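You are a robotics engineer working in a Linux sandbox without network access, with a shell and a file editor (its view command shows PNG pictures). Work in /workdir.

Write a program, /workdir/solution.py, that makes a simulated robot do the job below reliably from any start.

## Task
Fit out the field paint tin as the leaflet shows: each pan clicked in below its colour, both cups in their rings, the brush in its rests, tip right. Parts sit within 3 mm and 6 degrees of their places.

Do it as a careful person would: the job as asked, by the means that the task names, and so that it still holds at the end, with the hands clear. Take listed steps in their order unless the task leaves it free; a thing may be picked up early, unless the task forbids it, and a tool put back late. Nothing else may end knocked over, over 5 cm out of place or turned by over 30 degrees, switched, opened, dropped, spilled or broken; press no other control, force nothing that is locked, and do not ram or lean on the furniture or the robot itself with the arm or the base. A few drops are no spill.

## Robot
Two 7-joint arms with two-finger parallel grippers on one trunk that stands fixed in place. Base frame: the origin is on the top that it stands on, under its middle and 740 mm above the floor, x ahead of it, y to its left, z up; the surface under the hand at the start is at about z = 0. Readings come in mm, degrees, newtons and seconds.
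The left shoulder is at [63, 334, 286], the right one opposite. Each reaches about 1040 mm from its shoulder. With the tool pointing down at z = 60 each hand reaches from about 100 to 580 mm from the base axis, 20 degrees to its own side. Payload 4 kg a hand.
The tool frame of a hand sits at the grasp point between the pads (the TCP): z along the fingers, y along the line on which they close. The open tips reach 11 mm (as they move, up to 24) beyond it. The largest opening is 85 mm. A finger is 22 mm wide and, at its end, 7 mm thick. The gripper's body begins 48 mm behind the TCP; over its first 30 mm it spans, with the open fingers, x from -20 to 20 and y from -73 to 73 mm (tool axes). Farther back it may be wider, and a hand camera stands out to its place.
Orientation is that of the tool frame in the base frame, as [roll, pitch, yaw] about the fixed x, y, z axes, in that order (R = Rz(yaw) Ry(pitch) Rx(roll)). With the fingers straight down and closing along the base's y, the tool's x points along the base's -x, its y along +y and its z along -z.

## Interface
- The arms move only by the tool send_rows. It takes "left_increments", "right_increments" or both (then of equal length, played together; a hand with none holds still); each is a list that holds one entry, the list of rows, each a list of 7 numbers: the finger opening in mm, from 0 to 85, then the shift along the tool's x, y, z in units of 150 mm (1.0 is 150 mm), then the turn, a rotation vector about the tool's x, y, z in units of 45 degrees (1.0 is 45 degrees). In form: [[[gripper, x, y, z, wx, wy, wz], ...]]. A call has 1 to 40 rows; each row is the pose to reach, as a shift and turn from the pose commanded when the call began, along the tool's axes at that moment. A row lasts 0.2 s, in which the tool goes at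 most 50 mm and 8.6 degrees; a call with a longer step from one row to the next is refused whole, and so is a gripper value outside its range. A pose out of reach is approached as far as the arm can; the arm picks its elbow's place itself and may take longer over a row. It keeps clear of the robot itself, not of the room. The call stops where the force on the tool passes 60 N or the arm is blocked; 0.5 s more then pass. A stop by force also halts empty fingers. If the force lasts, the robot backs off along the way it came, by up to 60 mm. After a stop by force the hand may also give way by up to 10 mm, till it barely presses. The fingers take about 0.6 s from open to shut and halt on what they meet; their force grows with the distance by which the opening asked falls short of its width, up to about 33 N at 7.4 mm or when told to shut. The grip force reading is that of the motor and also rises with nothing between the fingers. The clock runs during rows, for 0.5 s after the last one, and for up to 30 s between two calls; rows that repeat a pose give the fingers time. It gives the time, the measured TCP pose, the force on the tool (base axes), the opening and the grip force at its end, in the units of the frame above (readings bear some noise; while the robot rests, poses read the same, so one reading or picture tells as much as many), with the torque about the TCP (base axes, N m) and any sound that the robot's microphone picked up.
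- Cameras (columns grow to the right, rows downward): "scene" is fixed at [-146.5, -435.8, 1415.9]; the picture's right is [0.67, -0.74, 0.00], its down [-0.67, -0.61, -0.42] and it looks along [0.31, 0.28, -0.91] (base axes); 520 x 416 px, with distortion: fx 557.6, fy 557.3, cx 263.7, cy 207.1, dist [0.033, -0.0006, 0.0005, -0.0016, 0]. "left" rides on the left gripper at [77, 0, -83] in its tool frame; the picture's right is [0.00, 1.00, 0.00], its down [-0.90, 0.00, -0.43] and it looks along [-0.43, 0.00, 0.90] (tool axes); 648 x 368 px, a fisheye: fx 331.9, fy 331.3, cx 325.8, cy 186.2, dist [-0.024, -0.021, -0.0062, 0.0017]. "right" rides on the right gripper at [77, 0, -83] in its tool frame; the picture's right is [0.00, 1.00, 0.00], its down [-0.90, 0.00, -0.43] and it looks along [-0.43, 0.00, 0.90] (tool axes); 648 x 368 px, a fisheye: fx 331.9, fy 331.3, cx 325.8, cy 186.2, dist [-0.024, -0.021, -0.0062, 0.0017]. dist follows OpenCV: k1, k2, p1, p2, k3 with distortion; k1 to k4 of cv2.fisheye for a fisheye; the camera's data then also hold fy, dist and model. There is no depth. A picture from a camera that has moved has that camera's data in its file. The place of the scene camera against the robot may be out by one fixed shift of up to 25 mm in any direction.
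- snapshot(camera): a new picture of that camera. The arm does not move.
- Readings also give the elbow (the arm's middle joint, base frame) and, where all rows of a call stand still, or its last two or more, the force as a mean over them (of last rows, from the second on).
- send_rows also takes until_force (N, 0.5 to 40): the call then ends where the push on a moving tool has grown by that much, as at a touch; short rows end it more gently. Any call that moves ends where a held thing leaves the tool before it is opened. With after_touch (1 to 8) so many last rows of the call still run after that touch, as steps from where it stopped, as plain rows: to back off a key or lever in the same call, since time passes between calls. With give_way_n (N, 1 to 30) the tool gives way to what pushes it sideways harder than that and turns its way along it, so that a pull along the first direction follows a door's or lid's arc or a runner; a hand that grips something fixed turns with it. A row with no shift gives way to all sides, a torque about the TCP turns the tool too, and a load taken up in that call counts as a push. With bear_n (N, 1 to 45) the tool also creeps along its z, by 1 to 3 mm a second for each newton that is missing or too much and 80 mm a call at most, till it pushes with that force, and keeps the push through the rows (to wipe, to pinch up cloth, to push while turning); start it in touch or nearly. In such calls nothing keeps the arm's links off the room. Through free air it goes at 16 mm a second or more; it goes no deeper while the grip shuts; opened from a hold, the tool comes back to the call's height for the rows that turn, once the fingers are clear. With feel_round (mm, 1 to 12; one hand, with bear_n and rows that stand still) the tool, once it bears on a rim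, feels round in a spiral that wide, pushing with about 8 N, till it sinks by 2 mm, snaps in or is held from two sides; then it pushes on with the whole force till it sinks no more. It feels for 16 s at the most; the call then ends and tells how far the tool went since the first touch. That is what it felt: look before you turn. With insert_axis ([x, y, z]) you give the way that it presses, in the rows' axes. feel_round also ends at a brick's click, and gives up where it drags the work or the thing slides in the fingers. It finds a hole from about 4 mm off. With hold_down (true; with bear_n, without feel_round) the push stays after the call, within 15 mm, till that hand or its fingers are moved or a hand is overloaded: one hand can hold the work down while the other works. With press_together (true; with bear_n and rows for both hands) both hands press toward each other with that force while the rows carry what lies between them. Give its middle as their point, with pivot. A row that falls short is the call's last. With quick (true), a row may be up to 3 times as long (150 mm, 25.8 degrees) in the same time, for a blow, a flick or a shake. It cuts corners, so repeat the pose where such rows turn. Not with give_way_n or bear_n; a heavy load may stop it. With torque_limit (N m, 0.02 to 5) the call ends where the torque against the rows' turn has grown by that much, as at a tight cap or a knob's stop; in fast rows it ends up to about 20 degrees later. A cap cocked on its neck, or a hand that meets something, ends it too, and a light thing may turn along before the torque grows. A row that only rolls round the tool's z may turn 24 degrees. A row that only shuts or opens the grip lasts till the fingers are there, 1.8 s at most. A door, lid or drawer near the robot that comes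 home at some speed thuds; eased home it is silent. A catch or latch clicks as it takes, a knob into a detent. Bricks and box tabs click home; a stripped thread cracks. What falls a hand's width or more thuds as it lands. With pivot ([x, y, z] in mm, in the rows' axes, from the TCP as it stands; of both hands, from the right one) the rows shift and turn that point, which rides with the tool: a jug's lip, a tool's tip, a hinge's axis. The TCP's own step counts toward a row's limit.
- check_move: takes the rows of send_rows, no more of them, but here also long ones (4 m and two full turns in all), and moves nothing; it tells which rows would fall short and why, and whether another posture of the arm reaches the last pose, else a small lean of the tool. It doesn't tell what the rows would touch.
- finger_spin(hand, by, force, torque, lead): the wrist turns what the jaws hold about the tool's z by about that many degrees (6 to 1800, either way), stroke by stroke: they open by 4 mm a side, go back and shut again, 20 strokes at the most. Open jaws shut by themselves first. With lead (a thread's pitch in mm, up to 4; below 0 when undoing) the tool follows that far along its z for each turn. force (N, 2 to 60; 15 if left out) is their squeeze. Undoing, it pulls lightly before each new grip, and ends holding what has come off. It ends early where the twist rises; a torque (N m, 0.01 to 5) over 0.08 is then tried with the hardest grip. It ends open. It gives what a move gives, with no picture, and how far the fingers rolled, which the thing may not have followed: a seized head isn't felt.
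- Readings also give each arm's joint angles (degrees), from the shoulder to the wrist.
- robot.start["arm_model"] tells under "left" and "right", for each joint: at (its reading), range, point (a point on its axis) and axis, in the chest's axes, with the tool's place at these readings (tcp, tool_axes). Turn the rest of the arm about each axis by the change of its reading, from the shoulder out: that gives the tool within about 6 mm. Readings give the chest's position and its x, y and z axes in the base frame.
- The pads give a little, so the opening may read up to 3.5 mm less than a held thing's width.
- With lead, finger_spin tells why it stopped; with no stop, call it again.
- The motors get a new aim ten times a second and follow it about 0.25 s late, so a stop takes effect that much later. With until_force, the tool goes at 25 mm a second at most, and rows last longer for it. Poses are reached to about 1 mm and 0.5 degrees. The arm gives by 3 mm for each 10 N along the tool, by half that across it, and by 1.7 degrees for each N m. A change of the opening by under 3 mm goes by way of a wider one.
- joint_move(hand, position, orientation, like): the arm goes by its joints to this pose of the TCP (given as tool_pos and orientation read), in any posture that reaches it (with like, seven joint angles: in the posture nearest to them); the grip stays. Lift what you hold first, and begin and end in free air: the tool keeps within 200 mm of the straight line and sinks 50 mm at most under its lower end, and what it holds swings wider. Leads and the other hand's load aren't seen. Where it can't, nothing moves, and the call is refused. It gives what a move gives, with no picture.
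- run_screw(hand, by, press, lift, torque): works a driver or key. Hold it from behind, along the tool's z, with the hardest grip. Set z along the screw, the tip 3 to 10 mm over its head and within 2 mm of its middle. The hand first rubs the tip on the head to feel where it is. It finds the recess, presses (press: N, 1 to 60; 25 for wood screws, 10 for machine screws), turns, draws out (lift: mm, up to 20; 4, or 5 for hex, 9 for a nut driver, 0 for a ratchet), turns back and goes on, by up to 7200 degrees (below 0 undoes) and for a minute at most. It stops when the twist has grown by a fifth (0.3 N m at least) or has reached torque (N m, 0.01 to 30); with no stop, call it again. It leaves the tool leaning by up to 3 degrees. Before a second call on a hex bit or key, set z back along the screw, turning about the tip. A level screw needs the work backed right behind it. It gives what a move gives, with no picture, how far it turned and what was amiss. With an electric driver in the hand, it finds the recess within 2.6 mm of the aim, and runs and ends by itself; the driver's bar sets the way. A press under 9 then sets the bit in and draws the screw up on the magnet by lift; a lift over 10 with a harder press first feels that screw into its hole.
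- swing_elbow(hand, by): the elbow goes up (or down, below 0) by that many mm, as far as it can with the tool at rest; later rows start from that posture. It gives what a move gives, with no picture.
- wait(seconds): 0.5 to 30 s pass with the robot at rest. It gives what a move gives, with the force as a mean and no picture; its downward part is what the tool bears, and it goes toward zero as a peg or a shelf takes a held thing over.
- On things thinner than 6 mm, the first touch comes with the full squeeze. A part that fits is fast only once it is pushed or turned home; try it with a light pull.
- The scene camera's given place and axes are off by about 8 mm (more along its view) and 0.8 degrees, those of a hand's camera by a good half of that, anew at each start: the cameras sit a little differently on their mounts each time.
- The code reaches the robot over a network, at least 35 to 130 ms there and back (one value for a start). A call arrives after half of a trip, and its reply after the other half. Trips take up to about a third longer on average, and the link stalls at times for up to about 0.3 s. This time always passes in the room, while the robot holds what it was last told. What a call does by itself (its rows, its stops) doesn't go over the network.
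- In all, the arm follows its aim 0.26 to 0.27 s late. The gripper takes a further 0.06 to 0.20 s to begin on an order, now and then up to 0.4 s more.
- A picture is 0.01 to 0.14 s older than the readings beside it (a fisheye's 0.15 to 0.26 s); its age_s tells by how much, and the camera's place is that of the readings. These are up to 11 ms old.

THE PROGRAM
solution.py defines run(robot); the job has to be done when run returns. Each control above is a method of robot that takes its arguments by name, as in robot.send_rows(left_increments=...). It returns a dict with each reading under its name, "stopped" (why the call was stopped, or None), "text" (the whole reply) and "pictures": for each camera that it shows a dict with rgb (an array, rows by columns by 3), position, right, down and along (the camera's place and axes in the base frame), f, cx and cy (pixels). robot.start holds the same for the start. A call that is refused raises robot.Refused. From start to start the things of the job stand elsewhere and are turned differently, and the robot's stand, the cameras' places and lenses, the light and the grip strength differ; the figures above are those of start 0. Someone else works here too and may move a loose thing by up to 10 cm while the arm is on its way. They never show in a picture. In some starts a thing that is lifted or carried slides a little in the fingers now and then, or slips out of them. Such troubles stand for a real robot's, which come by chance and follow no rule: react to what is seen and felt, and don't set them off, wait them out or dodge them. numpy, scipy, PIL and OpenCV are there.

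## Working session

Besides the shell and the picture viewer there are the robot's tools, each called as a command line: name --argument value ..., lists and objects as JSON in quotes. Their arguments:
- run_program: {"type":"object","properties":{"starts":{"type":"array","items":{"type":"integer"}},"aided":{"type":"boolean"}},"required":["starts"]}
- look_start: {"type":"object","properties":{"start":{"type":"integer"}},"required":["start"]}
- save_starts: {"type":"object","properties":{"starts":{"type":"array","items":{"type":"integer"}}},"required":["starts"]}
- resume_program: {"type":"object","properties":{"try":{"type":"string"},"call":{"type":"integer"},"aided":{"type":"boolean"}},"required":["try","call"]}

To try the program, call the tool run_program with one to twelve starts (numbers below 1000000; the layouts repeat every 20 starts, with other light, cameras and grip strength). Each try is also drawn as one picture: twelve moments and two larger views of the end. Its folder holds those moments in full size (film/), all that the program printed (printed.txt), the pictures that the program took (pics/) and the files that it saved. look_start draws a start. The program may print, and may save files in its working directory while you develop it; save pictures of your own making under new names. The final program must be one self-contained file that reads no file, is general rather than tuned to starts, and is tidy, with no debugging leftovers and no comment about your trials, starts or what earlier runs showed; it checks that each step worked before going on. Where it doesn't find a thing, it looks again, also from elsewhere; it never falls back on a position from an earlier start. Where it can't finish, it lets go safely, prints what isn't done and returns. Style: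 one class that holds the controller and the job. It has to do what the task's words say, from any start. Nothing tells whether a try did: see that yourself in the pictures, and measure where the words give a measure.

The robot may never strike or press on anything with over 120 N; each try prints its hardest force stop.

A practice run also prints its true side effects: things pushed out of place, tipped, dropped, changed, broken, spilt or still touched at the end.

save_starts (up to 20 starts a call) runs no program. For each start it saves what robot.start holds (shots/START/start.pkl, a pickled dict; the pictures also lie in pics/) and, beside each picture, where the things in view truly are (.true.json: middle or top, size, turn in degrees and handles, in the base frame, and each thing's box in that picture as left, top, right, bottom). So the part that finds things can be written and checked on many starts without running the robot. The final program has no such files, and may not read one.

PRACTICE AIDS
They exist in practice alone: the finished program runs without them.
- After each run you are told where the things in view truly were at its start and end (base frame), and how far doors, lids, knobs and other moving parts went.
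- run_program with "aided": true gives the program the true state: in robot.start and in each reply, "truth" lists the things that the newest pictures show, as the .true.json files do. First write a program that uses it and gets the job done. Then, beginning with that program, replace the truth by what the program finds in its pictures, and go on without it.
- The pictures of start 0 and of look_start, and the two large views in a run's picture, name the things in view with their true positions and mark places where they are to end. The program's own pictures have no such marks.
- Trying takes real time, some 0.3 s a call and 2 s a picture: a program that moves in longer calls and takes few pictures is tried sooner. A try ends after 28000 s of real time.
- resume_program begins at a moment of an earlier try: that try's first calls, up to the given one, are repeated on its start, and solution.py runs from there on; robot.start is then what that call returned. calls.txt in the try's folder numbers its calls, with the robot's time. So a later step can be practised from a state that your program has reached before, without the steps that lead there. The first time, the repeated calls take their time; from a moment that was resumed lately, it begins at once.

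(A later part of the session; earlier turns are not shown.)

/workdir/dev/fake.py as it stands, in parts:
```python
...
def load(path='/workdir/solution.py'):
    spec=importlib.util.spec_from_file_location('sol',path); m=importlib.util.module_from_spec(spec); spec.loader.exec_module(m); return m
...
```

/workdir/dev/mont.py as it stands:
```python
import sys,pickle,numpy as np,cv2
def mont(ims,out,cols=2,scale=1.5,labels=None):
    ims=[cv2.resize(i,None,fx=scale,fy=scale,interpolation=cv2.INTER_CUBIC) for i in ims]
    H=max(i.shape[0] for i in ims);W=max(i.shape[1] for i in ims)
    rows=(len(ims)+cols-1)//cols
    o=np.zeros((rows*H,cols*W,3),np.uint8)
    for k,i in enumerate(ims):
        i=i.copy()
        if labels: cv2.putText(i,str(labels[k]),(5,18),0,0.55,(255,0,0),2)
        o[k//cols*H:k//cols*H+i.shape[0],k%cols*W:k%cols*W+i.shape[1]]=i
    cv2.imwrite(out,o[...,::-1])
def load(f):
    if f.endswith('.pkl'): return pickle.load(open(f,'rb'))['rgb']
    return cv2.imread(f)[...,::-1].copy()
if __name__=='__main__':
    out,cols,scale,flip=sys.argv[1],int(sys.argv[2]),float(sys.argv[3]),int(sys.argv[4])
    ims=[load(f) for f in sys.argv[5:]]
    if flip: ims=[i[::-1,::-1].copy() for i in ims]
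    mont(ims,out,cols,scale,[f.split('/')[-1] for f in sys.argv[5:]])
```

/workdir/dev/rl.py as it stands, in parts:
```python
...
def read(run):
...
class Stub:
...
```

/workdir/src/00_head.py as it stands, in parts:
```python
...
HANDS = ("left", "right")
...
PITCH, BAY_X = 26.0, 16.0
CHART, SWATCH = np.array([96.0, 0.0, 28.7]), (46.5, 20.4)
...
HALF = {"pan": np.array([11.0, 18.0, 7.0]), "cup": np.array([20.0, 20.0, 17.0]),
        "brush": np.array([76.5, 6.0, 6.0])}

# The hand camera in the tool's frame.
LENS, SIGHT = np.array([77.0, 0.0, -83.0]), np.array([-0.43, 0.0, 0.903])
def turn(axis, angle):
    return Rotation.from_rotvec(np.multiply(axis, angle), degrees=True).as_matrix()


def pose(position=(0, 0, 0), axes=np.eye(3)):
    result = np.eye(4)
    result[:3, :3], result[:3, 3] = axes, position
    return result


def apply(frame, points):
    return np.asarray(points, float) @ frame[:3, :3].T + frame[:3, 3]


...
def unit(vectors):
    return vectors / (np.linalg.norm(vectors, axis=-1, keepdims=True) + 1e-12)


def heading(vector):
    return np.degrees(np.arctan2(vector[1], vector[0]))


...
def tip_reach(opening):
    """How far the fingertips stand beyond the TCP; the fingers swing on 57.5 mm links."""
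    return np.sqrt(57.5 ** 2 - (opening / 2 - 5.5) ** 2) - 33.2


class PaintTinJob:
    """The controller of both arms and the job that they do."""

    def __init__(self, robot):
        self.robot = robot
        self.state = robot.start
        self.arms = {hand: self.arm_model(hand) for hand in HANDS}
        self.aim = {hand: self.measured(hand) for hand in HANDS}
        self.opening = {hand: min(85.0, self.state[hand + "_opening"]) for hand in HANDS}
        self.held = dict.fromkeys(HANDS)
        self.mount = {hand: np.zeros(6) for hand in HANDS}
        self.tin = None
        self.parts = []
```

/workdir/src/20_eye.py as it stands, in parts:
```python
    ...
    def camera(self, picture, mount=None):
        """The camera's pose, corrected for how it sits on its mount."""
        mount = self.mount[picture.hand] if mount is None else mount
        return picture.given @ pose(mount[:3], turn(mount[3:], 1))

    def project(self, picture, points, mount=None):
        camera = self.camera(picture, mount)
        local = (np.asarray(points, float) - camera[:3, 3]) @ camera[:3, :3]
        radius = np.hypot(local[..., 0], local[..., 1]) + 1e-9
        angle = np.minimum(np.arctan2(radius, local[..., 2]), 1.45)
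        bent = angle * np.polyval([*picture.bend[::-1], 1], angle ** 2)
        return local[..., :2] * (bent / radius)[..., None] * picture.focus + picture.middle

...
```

View /workdir/view/b.png

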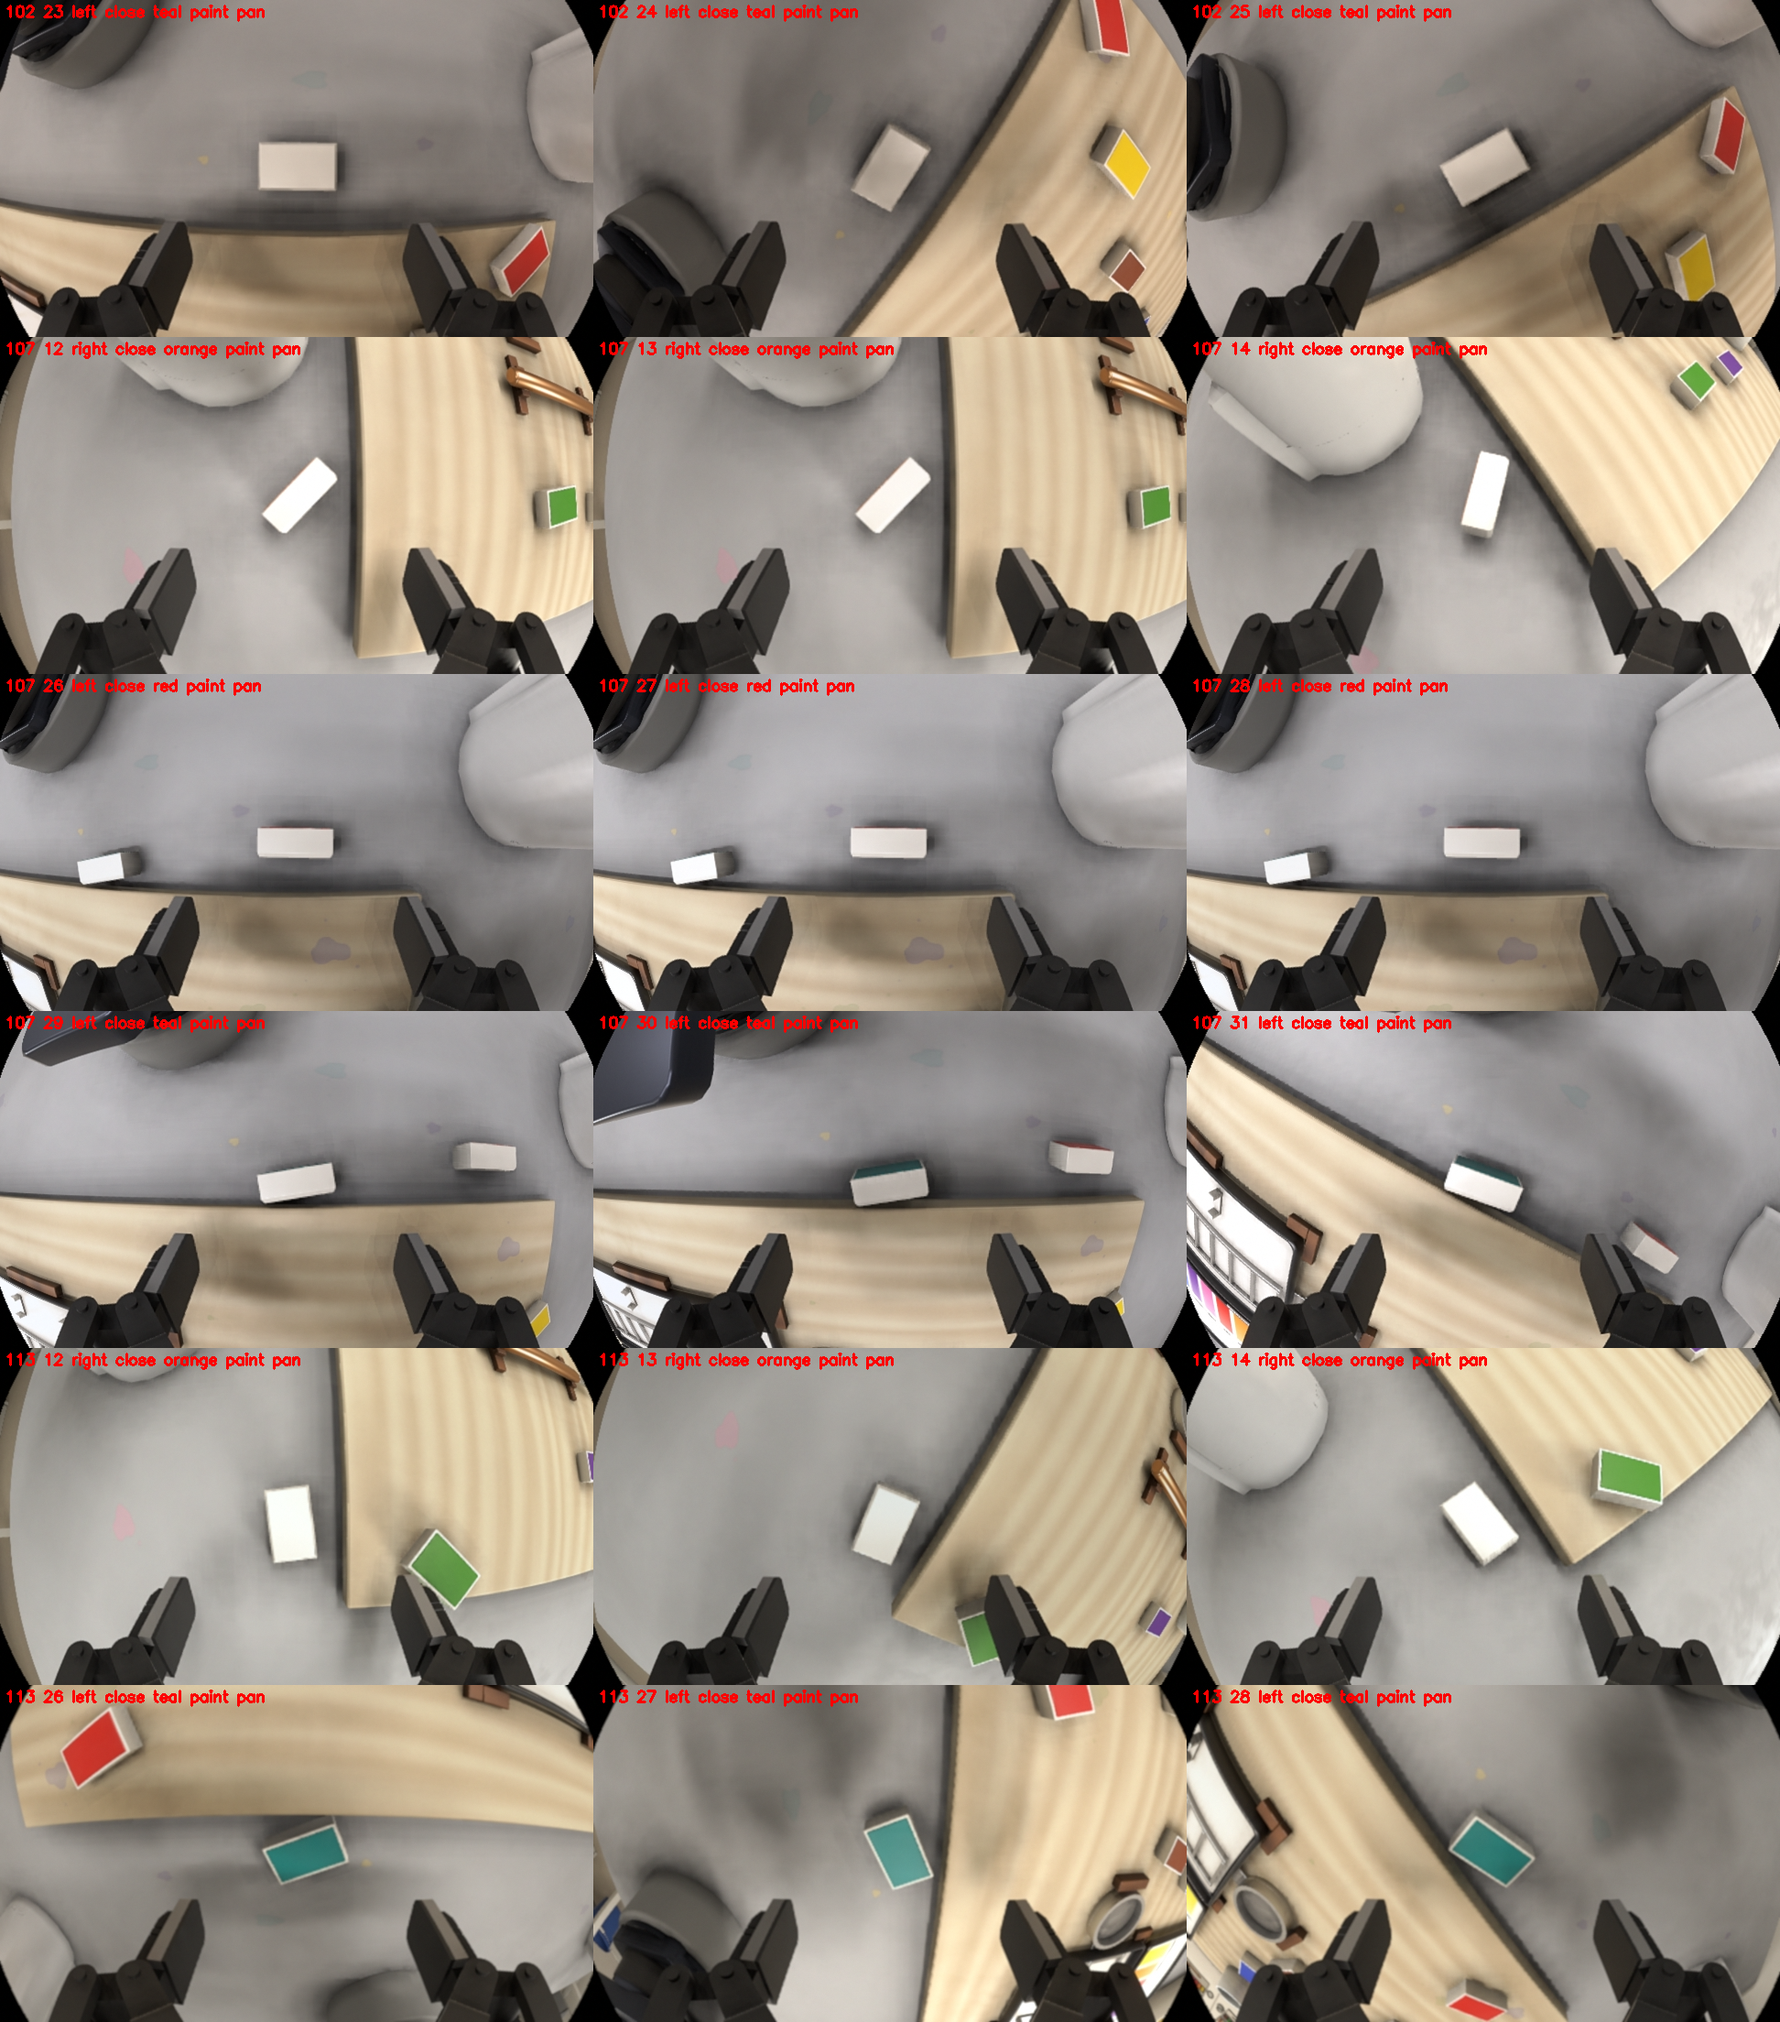

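View /workdir/view/a.png

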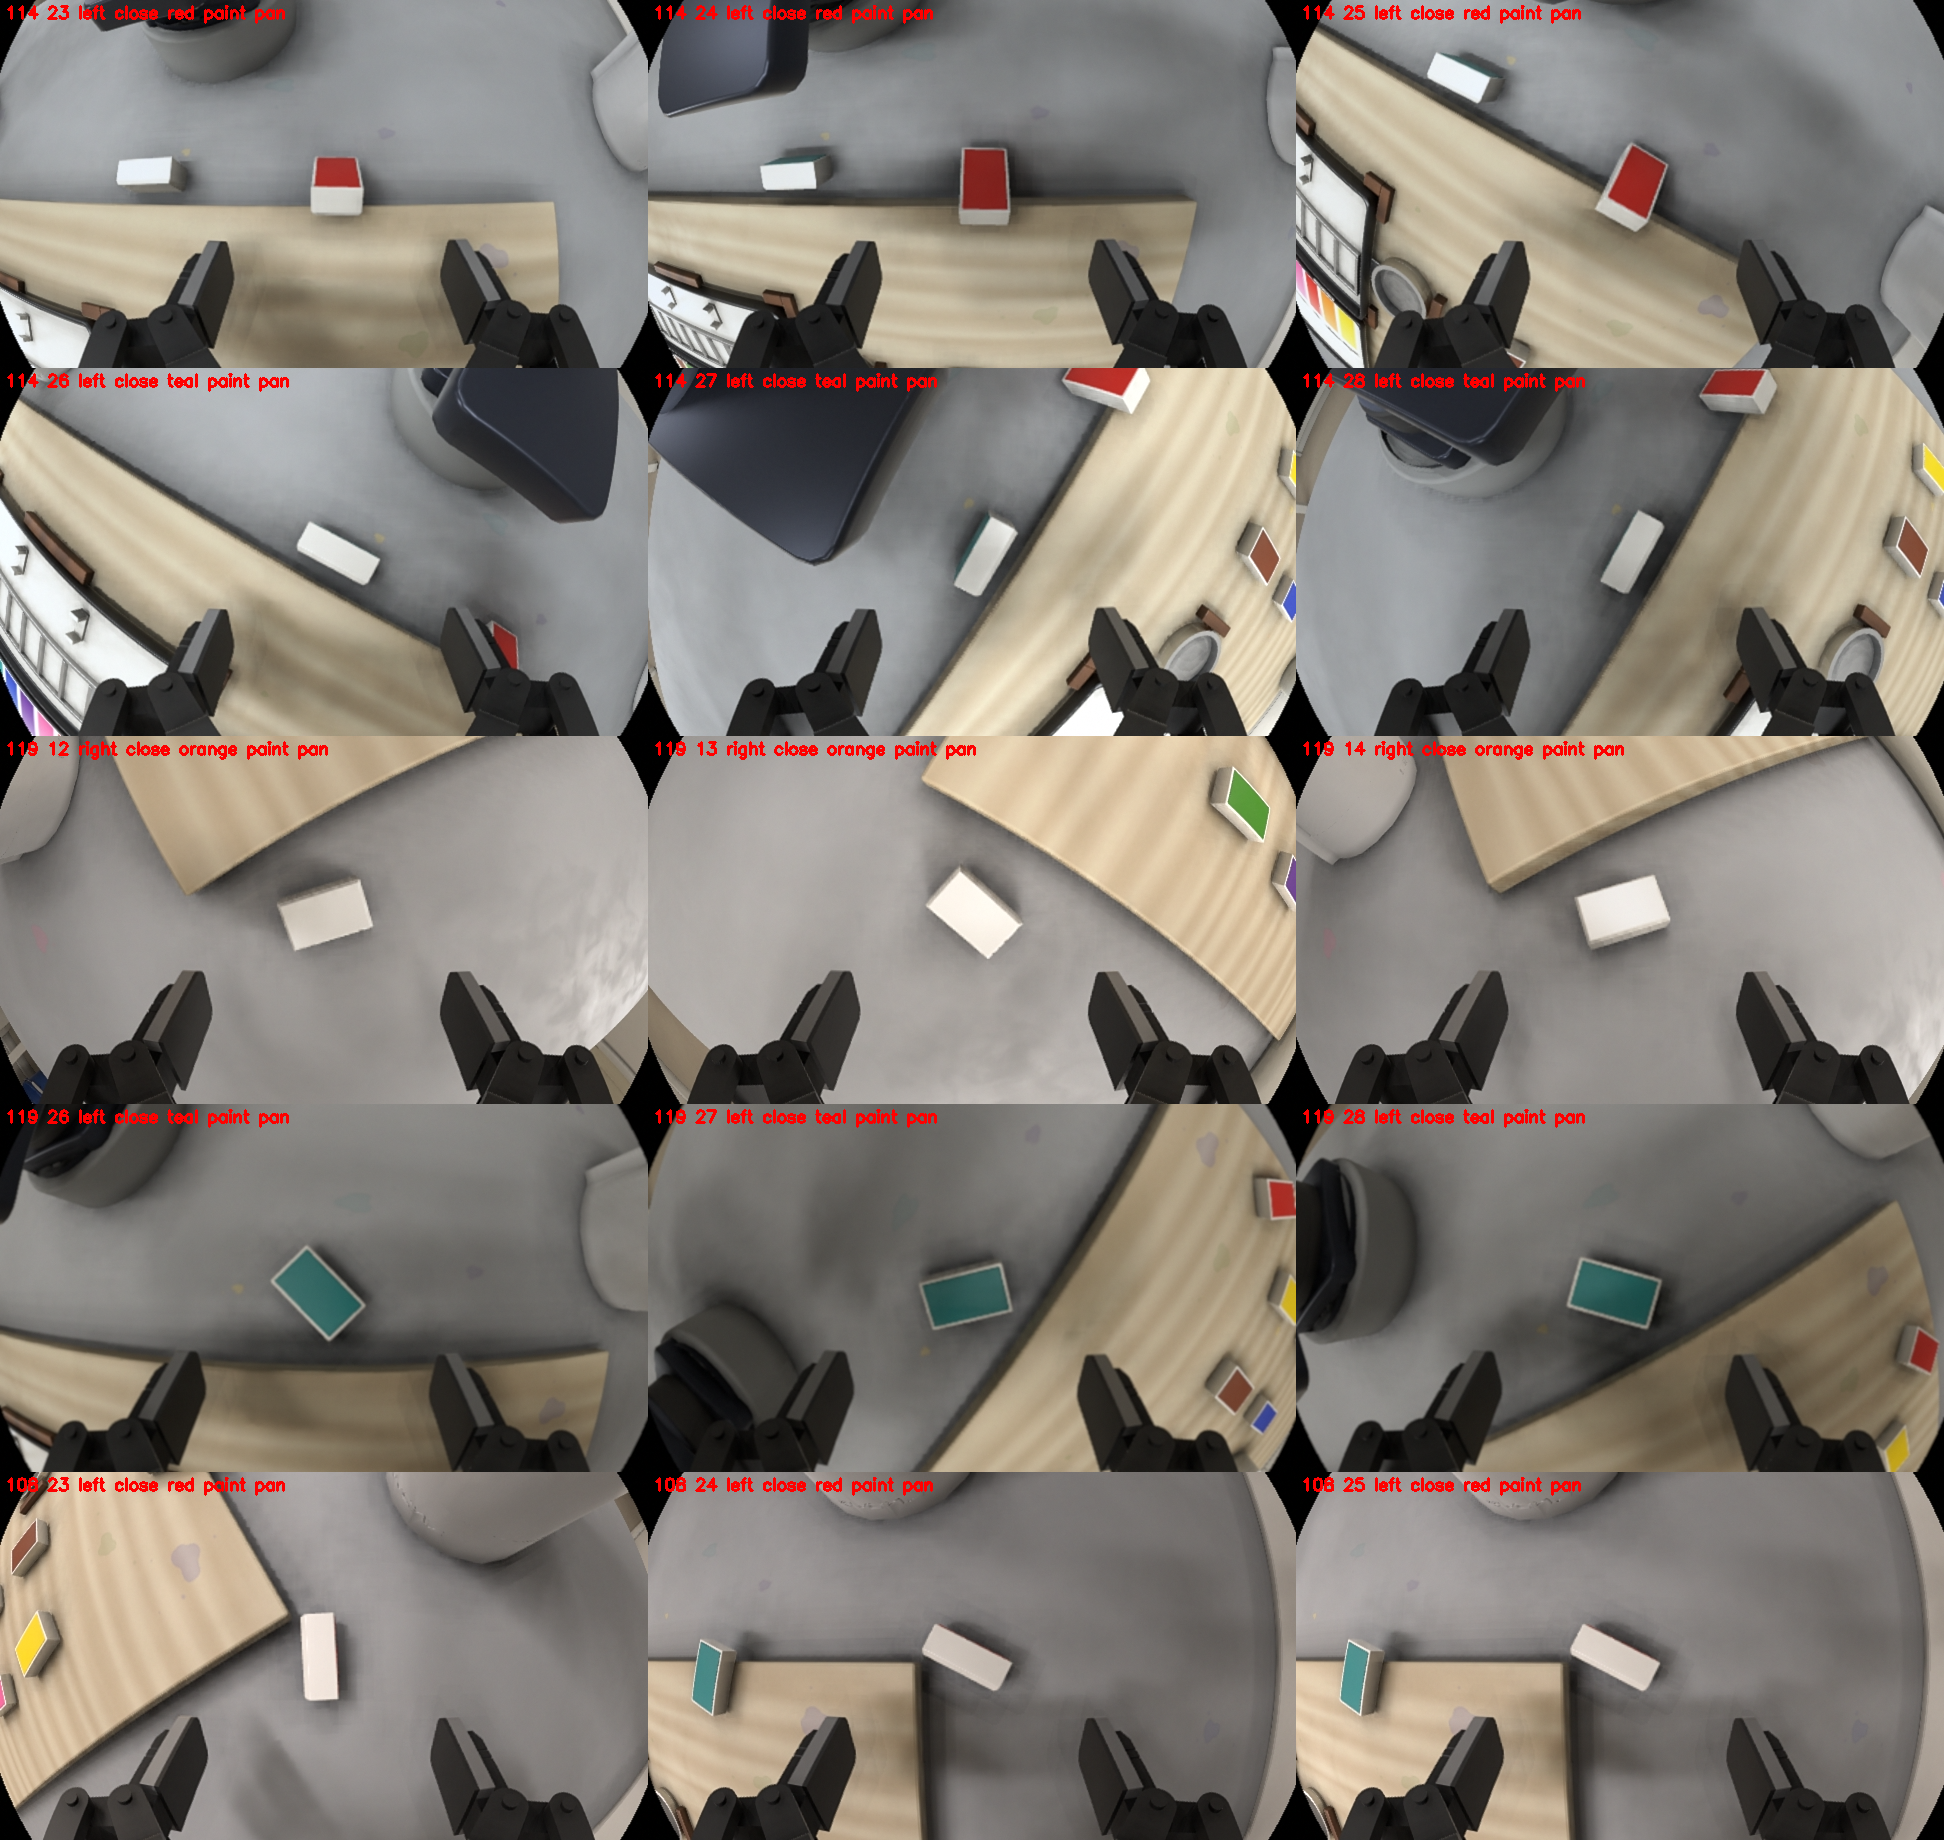

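```bash
cd /workdir; python3 dev/rl.py survey 4 0.75 107 114 108
```

```text
(no output)
```

View /workdir/view/a.png

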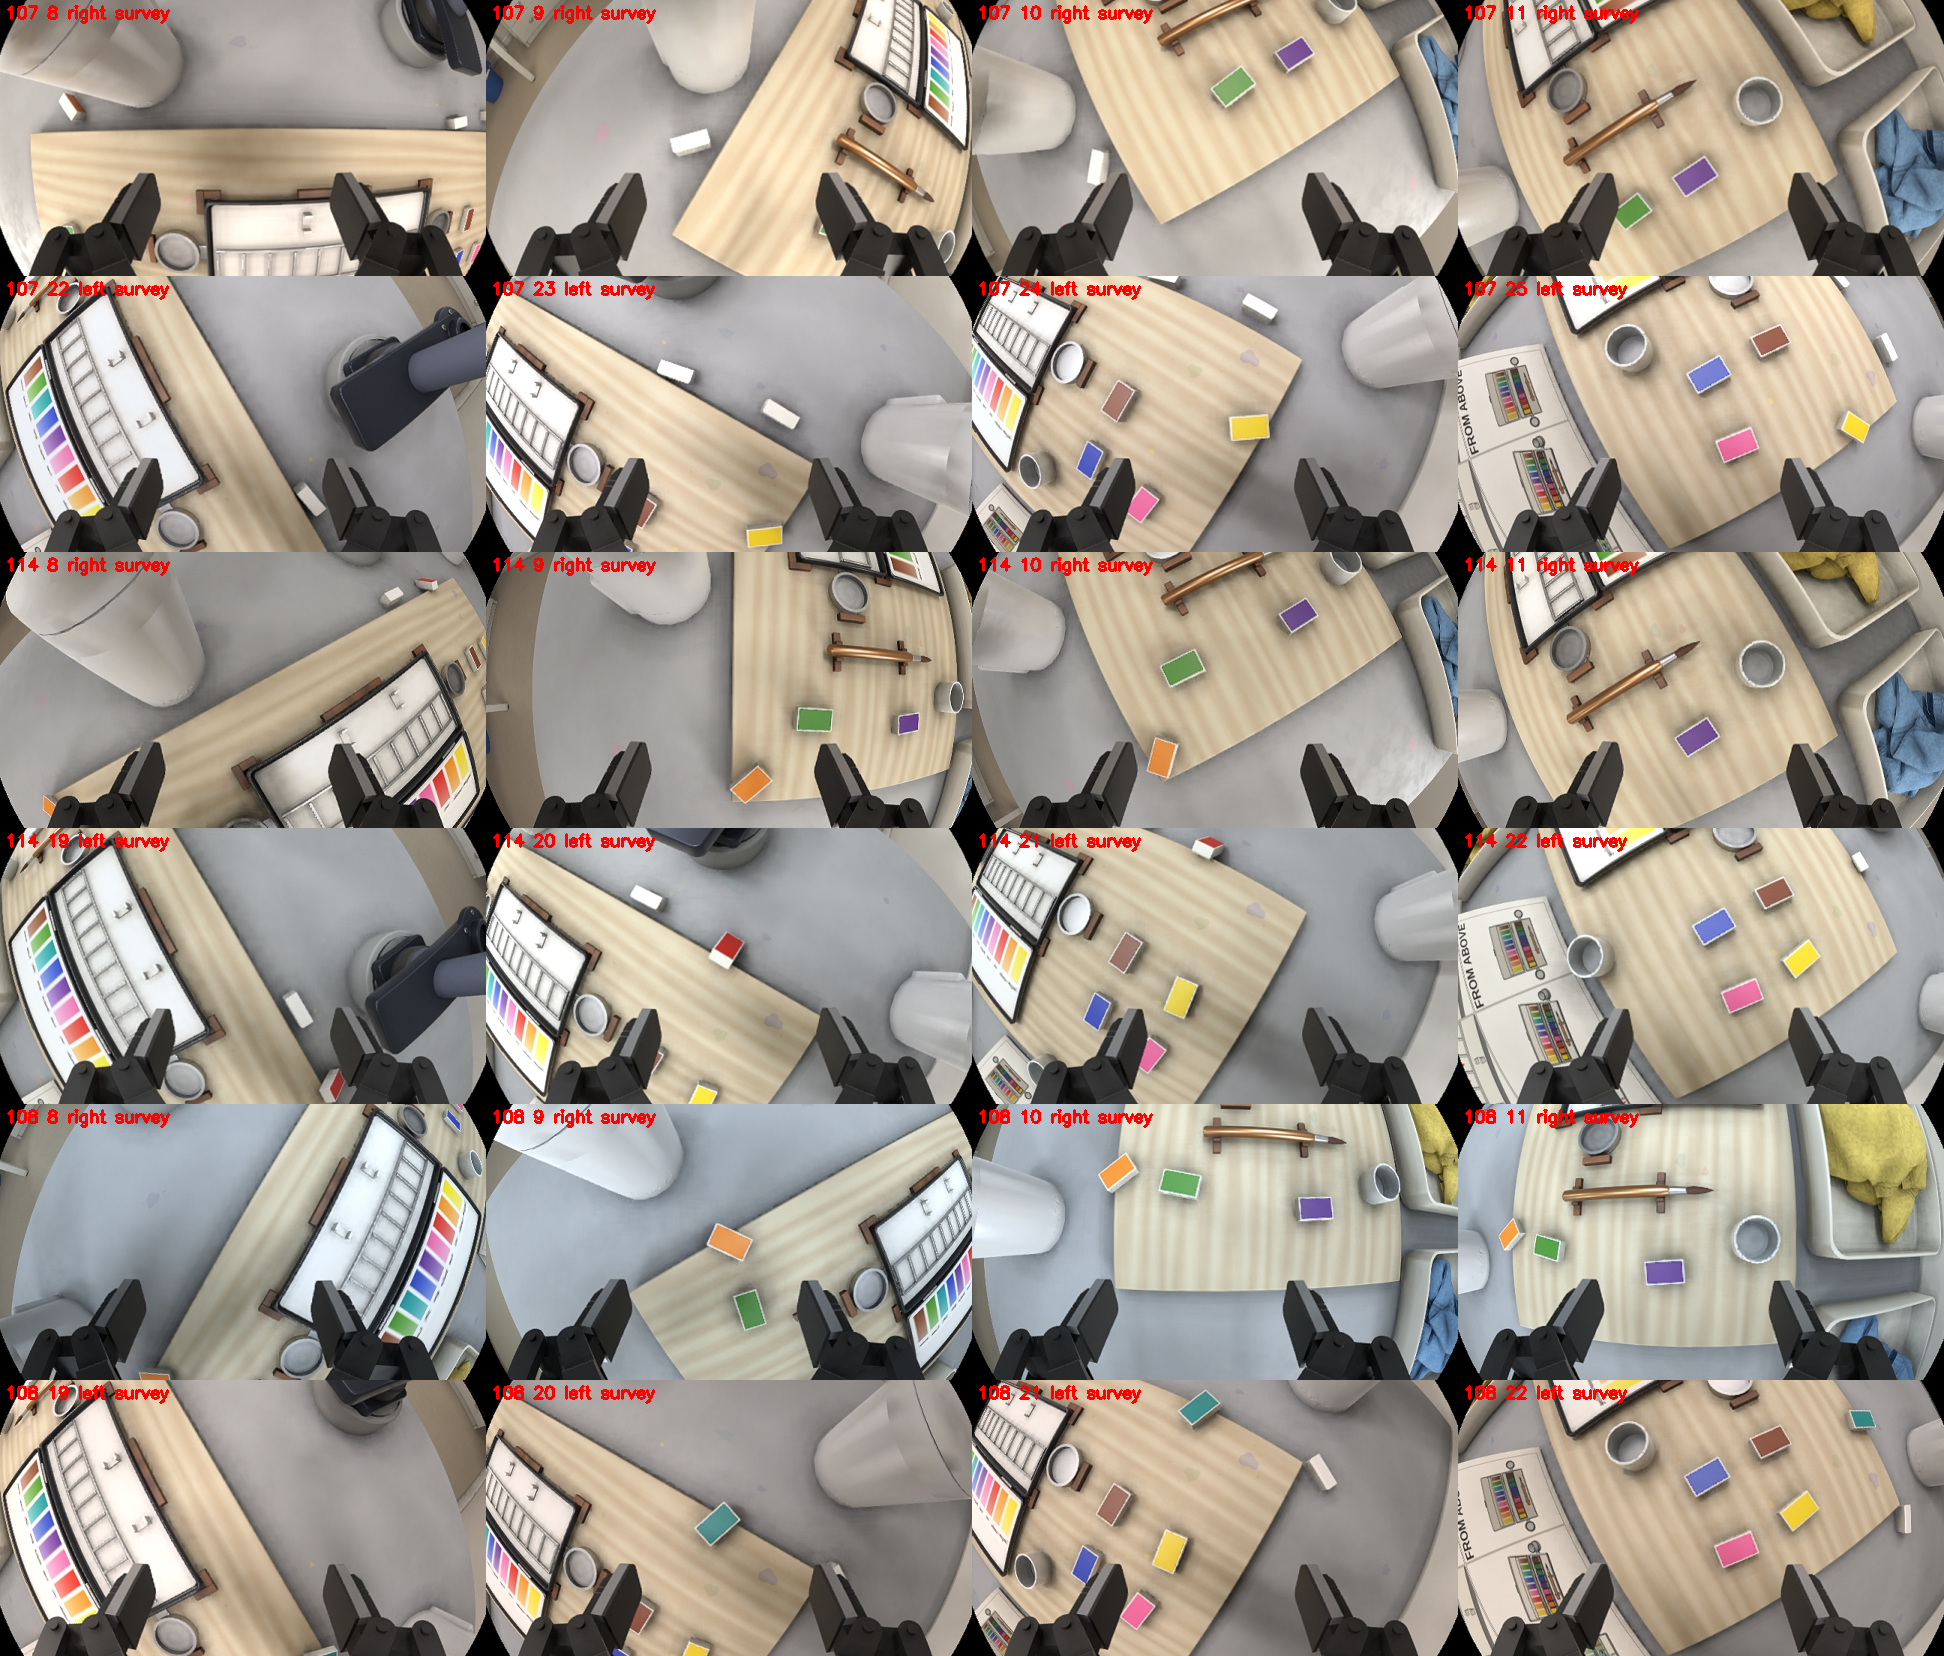

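```bash
cd /workdir; python3 - <<'E'
s=open('src/00_head.py').read()
s=s.replace('''# The hand camera in the tool's frame.''','''PAINT, CUP_BORE = np.array([9.7, 16.7]), 17.8
FERRULE = (35.5, 52.5)
BRUSH_RADII = ((-72, 24, 35.5, 54, 60, 75), (6, 6, 4.4, 3.6, 4, 0.6))

# The hand camera in the tool's frame.''')
s=s.replace('''class PaintTinJob:''','''def nudged(frame, changes):
    """Poses that differ from one by rows of a shift and a turn, both along the base's axes."""
    changes = np.atleast_2d(changes)
    result = np.tile(frame, (len(changes), 1, 1))
    result[:, :3, :3] = turn(changes[:, 3:], 1) @ frame[:3, :3]
    result[:, :3, 3] += changes[:, :3]
    return result


def sample(image, pixels):
    flat = np.asarray(pixels, np.float32).reshape(-1, pixels.shape[-2], 2)
    values = cv2.remap(image, flat, None, cv2.INTER_LINEAR, borderMode=cv2.BORDER_REPLICATE)
    return values.reshape(pixels.shape[:-1] + image.shape[2:])


def rectangle_edges(middle, u, v, white_inside, spacing=5.0):
    """Rows of (point, step along the edge, way to the whiter side, the face's normal, printed)."""
    normal, rows = unit(np.cross(u, v)), []
    for out, along in ((u, v), (-u, v), (v, u), (-v, u)):
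        count = max(2, round(2 * np.linalg.norm(along) / spacing))
        for share in np.linspace(-0.8, 0.8, count):
            rows.append([*(middle + out + share * along), *(2 * along / count),
                         *unit(-out if white_inside else out), *normal, not white_inside])
    return rows


def circle_edges(height, radius, white_inside):
    ways = turn(Z, np.arange(0, 360, 15.0)[:, None]) @ X
    return [[*(radius * way + height * Z), *np.cross(Z, way) * radius * np.radians(15),
             *(-way if white_inside else way), *np.sign(height) * Z, height > 0] for way in ways]


def edge_models():
    """The edges that are fixed on each thing, as the pictures show them."""
    x, y, z = np.diag(HALF["pan"])
    pan = rectangle_edges(z, PAINT[0] * X, PAINT[1] * Y, False)
    for middle, u, v in ((z, x, y), (-z, y, x), (x, y, z), (-x, z, y), (y, z, x), (-y, x, z)):
        pan += rectangle_edges(middle, u, v, True)
    radius, _, top = HALF["cup"]
    cup = circle_edges(top, radius, True) + circle_edges(top, CUP_BORE, False) \\
        + circle_edges(-top, radius, True)
    chart = [row for k in range(9) for row in rectangle_edges(
        CHART + (4 - k) * PITCH * Y, SWATCH[0] / 2 * X, SWATCH[1] / 2 * Y, False)]
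    return {"pan": np.array(pan), "cup": np.array(cup), "tin": np.array(chart), "brush": np.zeros((0, 13))}


class PaintTinJob:''')
s=s.replace('''        self.tin = None
''','''        self.white = {hand: np.ones(3, np.float32) for hand in HANDS}
        self.models = edge_models()
        self.tin = None
''')
open('src/00_head.py','w').write(s)
E
cat > src/30_fit.py <<'E'

    # ------------------------------------------------------------------ fitting outlines

    def prepare(self, picture):
        """Add the whiteness, in which all edges are sought, and the pixels that show the room."""
        picture.whiteness = cv2.GaussianBlur(
            np.log((picture.rgb / self.white[picture.hand]).min(2) + 60), (0, 0), 0.7)
        hidden = np.ones(picture.whiteness.shape, np.uint8)
        cv2.circle(hidden, tuple(picture.middle.astype(int).tolist()), 322, 0, -1)
        hidden[[0, -1]] = hidden[:, [0, -1]] = 1
        half, tip = picture.opening / 2, tip_reach(picture.opening)
        pad = [(x, half + y, tip - z) for x in (-11, 11) for y, z in ((0, 0), (7, 0), (0, 40), (14, 36))]
        link = [(x, half + y, tip - z) for x in (-16, 16) for y, z in ((2, 42), (30, 42))] \
            + [(x, y, -55) for x in (-20, 20) for y in (5, 60)]
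        for points in (pad, link):
            for side in (-1, 1):
                pixels = self.project(picture, apply(picture.tool, np.multiply(points, (1, side, 1))))
                cv2.fillConvexPoly(hidden, cv2.convexHull(pixels.astype(np.int32)), 1)
        picture.seen = 1 - cv2.dilate(hidden, np.ones((3, 3), np.uint8)).astype(np.float32)
        picture.slopes = None
        return picture

    def contours(self, kind, poses, eye):
        """Edge points of a thing at several poses, each with its step, whiter side and weight.

        `sure` marks the edges whose whiter side is known: painted ones and those of lit faces.
        """
        axes, origins = poses[:, :3, :3], poses[:, None, :3, 3]
        eyes, ups = (eye - origins) @ axes, axes[:, None, 2]
        model = np.tile(self.models[kind], (len(poses), 1, 1))
        points, steps, whiter, normals = np.split(model[..., :12], 4, axis=2)
        sure = (model[..., 12] > 0) | ((normals * ups).sum(2) > 0.5)
        weights = np.clip(6 * (unit(eyes - points) * normals).sum(2), 0, 1) * np.where(sure, 1, 0.3)
        rows = [(points, steps, whiter, weights, sure)]

        def add(points, steps, whiter, weight, known):
            points, steps, whiter = np.broadcast_arrays(points, steps, whiter)
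            rows.append((points, steps, whiter, np.full(points.shape[:2], weight),
                         np.full(points.shape[:2], known)))

        if kind == "cup":
            across = unit(np.cross(Z, eyes))
            for side in (across, -across):
                add(side * HALF[kind][0] + np.arange(-12, 13, 6)[:, None] * Z, 6 * Z, -side, 0.3, False)
        if kind == "brush":
            across = unit(np.cross(X, eyes))
            facing, along = np.cross(across, X), np.r_[-68:33:6, 56, 61, 66, 71][:, None]
            for side in (across, -across):
                add(along * X + side * np.interp(along, *BRUSH_RADII), 6 * X, side, 1.0, True)
            offsets = np.array([-2.2, -1.1, 0, 1.1, 2.2])[:, None]
            for at, way in zip(FERRULE, (X, -X)):
                radius = np.interp(at, *BRUSH_RADII)
                add(at * X + across * offsets + facing * np.sqrt(radius ** 2 - offsets ** 2),
                    3 * across, way, 1.0, True)
            outward = unit(np.cross(across, eyes + 72 * X))
            outward = outward * -np.sign(outward[..., :1])
            add(-72 * X + across * offsets / 2 + 4.5 * outward, 2 * across, outward, 1.0, True)
        points, steps, whiter, weights, sure = (np.concatenate(column, 1) for column in zip(*rows))
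        back = axes.transpose(0, 2, 1)
        return points @ back + origins, steps @ back, whiter @ back, weights, sure

    def expected_edges(self, kind, poses, picture):
        """The contours in a picture: points, pixels, normals to the whiter side, weights, `sure`."""
        points, steps, whiter, weights, sure = self.contours(kind, poses, self.camera(picture)[:3, 3])
        pixels, ahead, aside = self.project(picture, [points, points + 0.1 * steps, points + 0.3 * whiter])
        normals = (ahead - pixels)[..., ::-1] * (10, -10)
        weights = weights * np.linalg.norm(normals, axis=2) / 10
        normals = unit(normals) * np.sign((normals * (aside - pixels)).sum(2))[..., None]
        return points, pixels, normals, weights, sure

    def find_edges(self, kind, frame, picture, span):
        """For each visible contour point, the best edge across it within `span` pixels."""
        columns = [column[0] for column in self.expected_edges(kind, frame[None], picture)]
        keep = (columns[3] > 0.02) & (sample(picture.seen, columns[1])[:] > 0.99)
        points, pixels, normals, weights, sure = (column[keep] for column in columns)
        if not keep.any():
            return None
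        offsets = np.arange(-span - 1, span + 1.01, 0.5)
        profile = sample(picture.whiteness, pixels[:, None] + offsets[:, None] * normals[:, None])
        slope, offsets = profile[:, 2:] - profile[:, :-2], offsets[1:-1]
        slope = np.where(sure[:, None], slope, np.abs(slope))
        peaks = (slope[:, 1:-1] >= slope[:, :-2]) & (slope[:, 1:-1] > slope[:, 2:])
        merit = np.tanh(slope[:, 1:-1] / 0.15) * peaks * (1 - 0.5 * (offsets[1:-1] / span) ** 2)
        best = merit.argmax(1) + 1
        before, peak, after = (slope[np.arange(len(best)), best + k] for k in (-1, 0, 1))
        offset = offsets[best] + np.clip(0.25 * (after - before) / (2 * peak - before - after + 1e-6), -0.5, 0.5)
        strength = np.clip((peak - 0.01) / 0.04, 0, 1) * (merit.max(1) > 0)
        return Record(picture=picture, points=points, found=pixels + offset[:, None] * normals, offset=offset,
                      normals=normals, weights=weights, sure=sure, strength=strength)

    def fit(self, kind, guess, pictures, spread, spans=(5, 3, 2, 2), mount_spread=None):
        """Move a pose till its contours lie on the pictures' edges.

        `spread` is the covariance of the guess. With `mount_spread` the camera's mount is fitted too.
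        """
        stiffness = np.zeros((13, 13))
        stiffness[:6, :6] = np.linalg.inv(spread)
        stiffness[6:, 6:] = np.diag(np.append(np.full(6, 1e-4) if mount_spread is None else mount_spread, 0.2) ** -2)
        change, probes = np.zeros(13), 0.1 * np.vstack([np.zeros(6), np.eye(6)])
        if mount_spread is not None:
            change[6:12] = self.mount[pictures[0].hand]
        for span in spans:
            frame = nudged(guess, change[:6])[0]
            frames = nudged(frame, probes) @ np.linalg.inv(frame)
            matrix, pull = stiffness.copy(), stiffness @ change
            for edges in filter(None, (self.find_edges(kind, frame, picture, span) for picture in pictures)):
                picture = edges.picture
                pixels = self.project(picture, [apply(moved, edges.points) for moved in frames])
                slopes = np.zeros((13, len(edges.points)))
                slopes[:6] = 10 * ((pixels[1:] - pixels[0]) * edges.normals).sum(2)
                if mount_spread is not None:
                    remounted = [self.project(picture, edges.points, change[6:12] + probe) for probe in probes[1:]]
                    slopes[6:12] = 10 * ((remounted - pixels[0]) * edges.normals).sum(2)
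                slopes[12] = edges.sure
                errors = change[12] * edges.sure - edges.offset
                trust = edges.weights * edges.strength * np.where(edges.sure, 1, 0.3) / (1 + (3 * errors / span) ** 2)
                matrix += (slopes * trust) @ slopes.T
                pull += (slopes * trust) @ errors
            change -= np.linalg.solve(matrix, pull)
            if mount_spread is not None:
                self.mount[pictures[0].hand] = change[6:12].copy()
        return nudged(guess, change[:6])[0]

    def agreement(self, kind, frame, pictures):
        """The evidence for a thing at a pose, and the share of its sure edges that are seen."""
        evidence = found = expected = 0.0
        for edges in filter(None, (self.find_edges(kind, frame, picture, 2.5) for picture in pictures)):
            match = edges.strength / (1 + (edges.offset / 1.3) ** 4)
            evidence += edges.weights @ (match - 0.4)
            found += edges.weights @ (match * edges.sure)
            expected += edges.weights @ edges.sure
        return evidence, found / (expected + 1)

    def top_view(self, picture, image, frame, area, height):
        """An image redrawn on a level plane of a frame, a pixel a mm: rows along x, columns along y."""
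        x, y = np.mgrid[area[0]:area[1], area[2]:area[3]]
        return sample(image, self.project(picture, apply(frame, np.stack([x, y, 0 * x + height], -1))))

    # ------------------------------------------------------------------ finding the tin

    def find_chart(self, picture):
        """The tin's pose from the row of swatches in its lid, or None."""
        area = (100, 700, -500, 400)
        view = self.top_view(picture, picture.whiteness, np.eye(4), area, CHART[2])
        x, y = np.mgrid[-70:71, -130:131]
        best = (0, None)
        for yaw in range(-24, 25, 2):
            u, v = (np.stack([x, y], -1) @ turn(Z, yaw)[:2, :2]).transpose(2, 0, 1)
            row = (np.abs(u) < SWATCH[0] / 2) & (np.abs(v) < 4.5 * PITCH)
            swatch = row & (np.abs((v + PITCH / 2) % PITCH - PITCH / 2) < SWATCH[1] / 2)
            paper = (np.abs(u) < SWATCH[0] / 2 + 3) & (np.abs(v) < 4.5 * PITCH) & ~swatch
            pattern = np.float32(paper / paper.sum() - swatch / swatch.sum())
            response = cv2.filter2D(view, -1, pattern)
            at = np.unravel_index(response.argmax(), response.shape)
            if response.max() > best[0]:
                best = response.max(), pose((area[0] + at[0], area[2] + at[1], CHART[2]), turn(Z, yaw)) @ pose(-CHART)
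        tin = self.fit("tin", best[1], [picture], np.diag([10, 10, 8, 1, 1, 3]) ** 2, (8, 5, 3, 2))
        evidence, share = self.agreement("tin", tin, [picture])
        print("DBG chart", best[0], evidence, share)
        return best[1] if share > 0.6 and evidence > 40 else None
E
cat > dev/t_chart.py <<'E'
from rl import *
import time
m=load(); L=pickle.load(open('/workdir/dev/layouts.pkl','rb'))
for s in range(20):
    st=pickle.load(open(f'/workdir/shots/{s}/start.pkl','rb')); j=m.PaintTinJob(Stub(st))
    for h in ('right','left'):
        t=time.time(); T=j.find_chart(j.prepare(j.picture(h,st['pictures'][h])))
        print(s,h,None if T is None else (T[:2,3]-L[s]['field paint tin']['centre'][:2],round(m.heading(T[:3,0]))),round(time.time()-t,2))
E
cat src/00_head.py src/10_arm.py src/20_eye.py src/30_fit.py > solution.py; python3 dev/t_chart.py | paste - - - -
```

```text
DBG chart 0.38778293 63.19157197534105 0.9603525573366171	0 right (array([-5.,  5.]), 0) 0.46	DBG chart 0.35300845 37.16455642256388 0.9568901290663081	0 left None 0.39
DBG chart 0.4641643 63.00796051514046 0.9826916446921129	1 right (array([-1.,  5.]), 0) 0.38	DBG chart 0.29751757 32.14961202897056 0.9031867131494515	1 left None 0.38
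DBG chart 0.43206984 55.70938642911405 0.984975615107172	2 right (array([-4.,  1.]), 0) 0.4	DBG chart 0.29683986 30.075781881377015 0.9153576456060294	2 left None 0.39
DBG chart 0.39869007 67.3880794067235 0.9864094294080507	3 right (array([-5.,  1.]), 0) 0.43	DBG chart 0.27869263 31.78027406751427 0.8936483129055132	3 left None 0.41
DBG chart 0.40823978 48.116448398919324 0.9814935342713164	4 right (array([-5., -2.]), 0) 0.41	DBG chart 0.2058932 22.833384163344316 0.7774378925194025	4 left None 0.4
DBG chart 0.42703494 61.86127895916822 0.971611545811566	5 right (array([ 9., -3.]), 0) 0.4	DBG chart 0.2291138 27.899589863041083 0.9115513292331057	5 left None 0.41
DBG chart 0.42029414 51.46992571930306 0.9682641388076484	6 right (array([-13.,   1.]), 0) 0.38	DBG chart 0.31665316 34.05219365846563 0.9252796780325274	6 left None 0.38
DBG chart 0.46271628 59.065603903858275 0.9874125729923297	7 right (array([-9., -1.]), 0) 0.39	DBG chart 0.29343405 26.474831330448666 0.7899160742012376	7 left None 0.39
DBG chart 0.4677104 57.06055766180628 0.9874001928819551	8 right (array([ 1., -4.]), 0) 0.4	DBG chart 0.23010689 25.082239656373755 0.8028746784142863	8 left None 0.43
DBG chart 0.38400027 48.73652303983074 0.9824110389079939	9 right (array([-3.,  9.]), 0) 0.4	DBG chart 0.3263466 36.180609113515324 0.8715870409901824	9 left None 0.4
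DBG chart 0.36717588 49.67090523892414 0.9809225742602944	10 right (array([-2., -4.]), 0) 0.4	DBG chart 0.3182417 31.227486073606197 0.8366119292428875	10 left None 0.4
DBG chart 0.4262414 60.29411442337977 0.9737158324059685	11 right (array([ 2., -3.]), 0) 0.42	DBG chart 0.31760958 30.34913825661733 0.803531547015045	11 left None 0.42
DBG chart 0.41050988 50.143056054861425 0.983546035119365	12 right (array([-5.,  3.]), 0) 0.44	DBG chart 0.2505166 24.710448219487095 0.796009525171082	12 left None 0.44
DBG chart 0.3874828 45.46627215610541 0.9376787394994015	13 right (array([-5., -4.]), 0) 0.45	DBG chart 0.24545856 30.24811125901446 0.8771521125820138	13 left None 0.47
DBG chart 0.41632304 48.74694930582736 0.9743202839705284	14 right (array([7., 1.]), 0) 0.43	DBG chart 0.31979445 37.11642996901673 0.9611437145642079	14 left None 0.41
DBG chart 0.33639956 50.4081450067899 0.9365074433372326	15 right (array([-8., -6.]), 0) 0.41	DBG chart 0.26691303 28.837535852685438 0.8988602601835677	15 left None 0.4
DBG chart 0.436041 53.100998497440884 0.9640370037130639	16 right (array([-4.,  1.]), 0) 0.4	DBG chart 0.27564335 13.113974751040733 0.8884685383876908	16 left None 0.44
DBG chart 0.38553092 50.1228019695726 0.9778984574174577	17 right (array([-8., -3.]), 0) 0.41	DBG chart 0.25932443 29.32896038576707 0.9297649090917293	17 left None 0.41
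DBG chart 0.43450198 51.09093579992776 0.9865474596810456	18 right (array([ 4., -1.]), 0) 0.4	DBG chart 0.33885363 31.575038096496055 0.8778680148897055	18 left None 0.4
DBG chart 0.4622828 65.57244409875847 0.9819641582400017	19 right (array([3., 4.]), 0) 0.42	DBG chart 0.2240147 23.272647878771657 0.8113750070369927	19 left None 0.38
```

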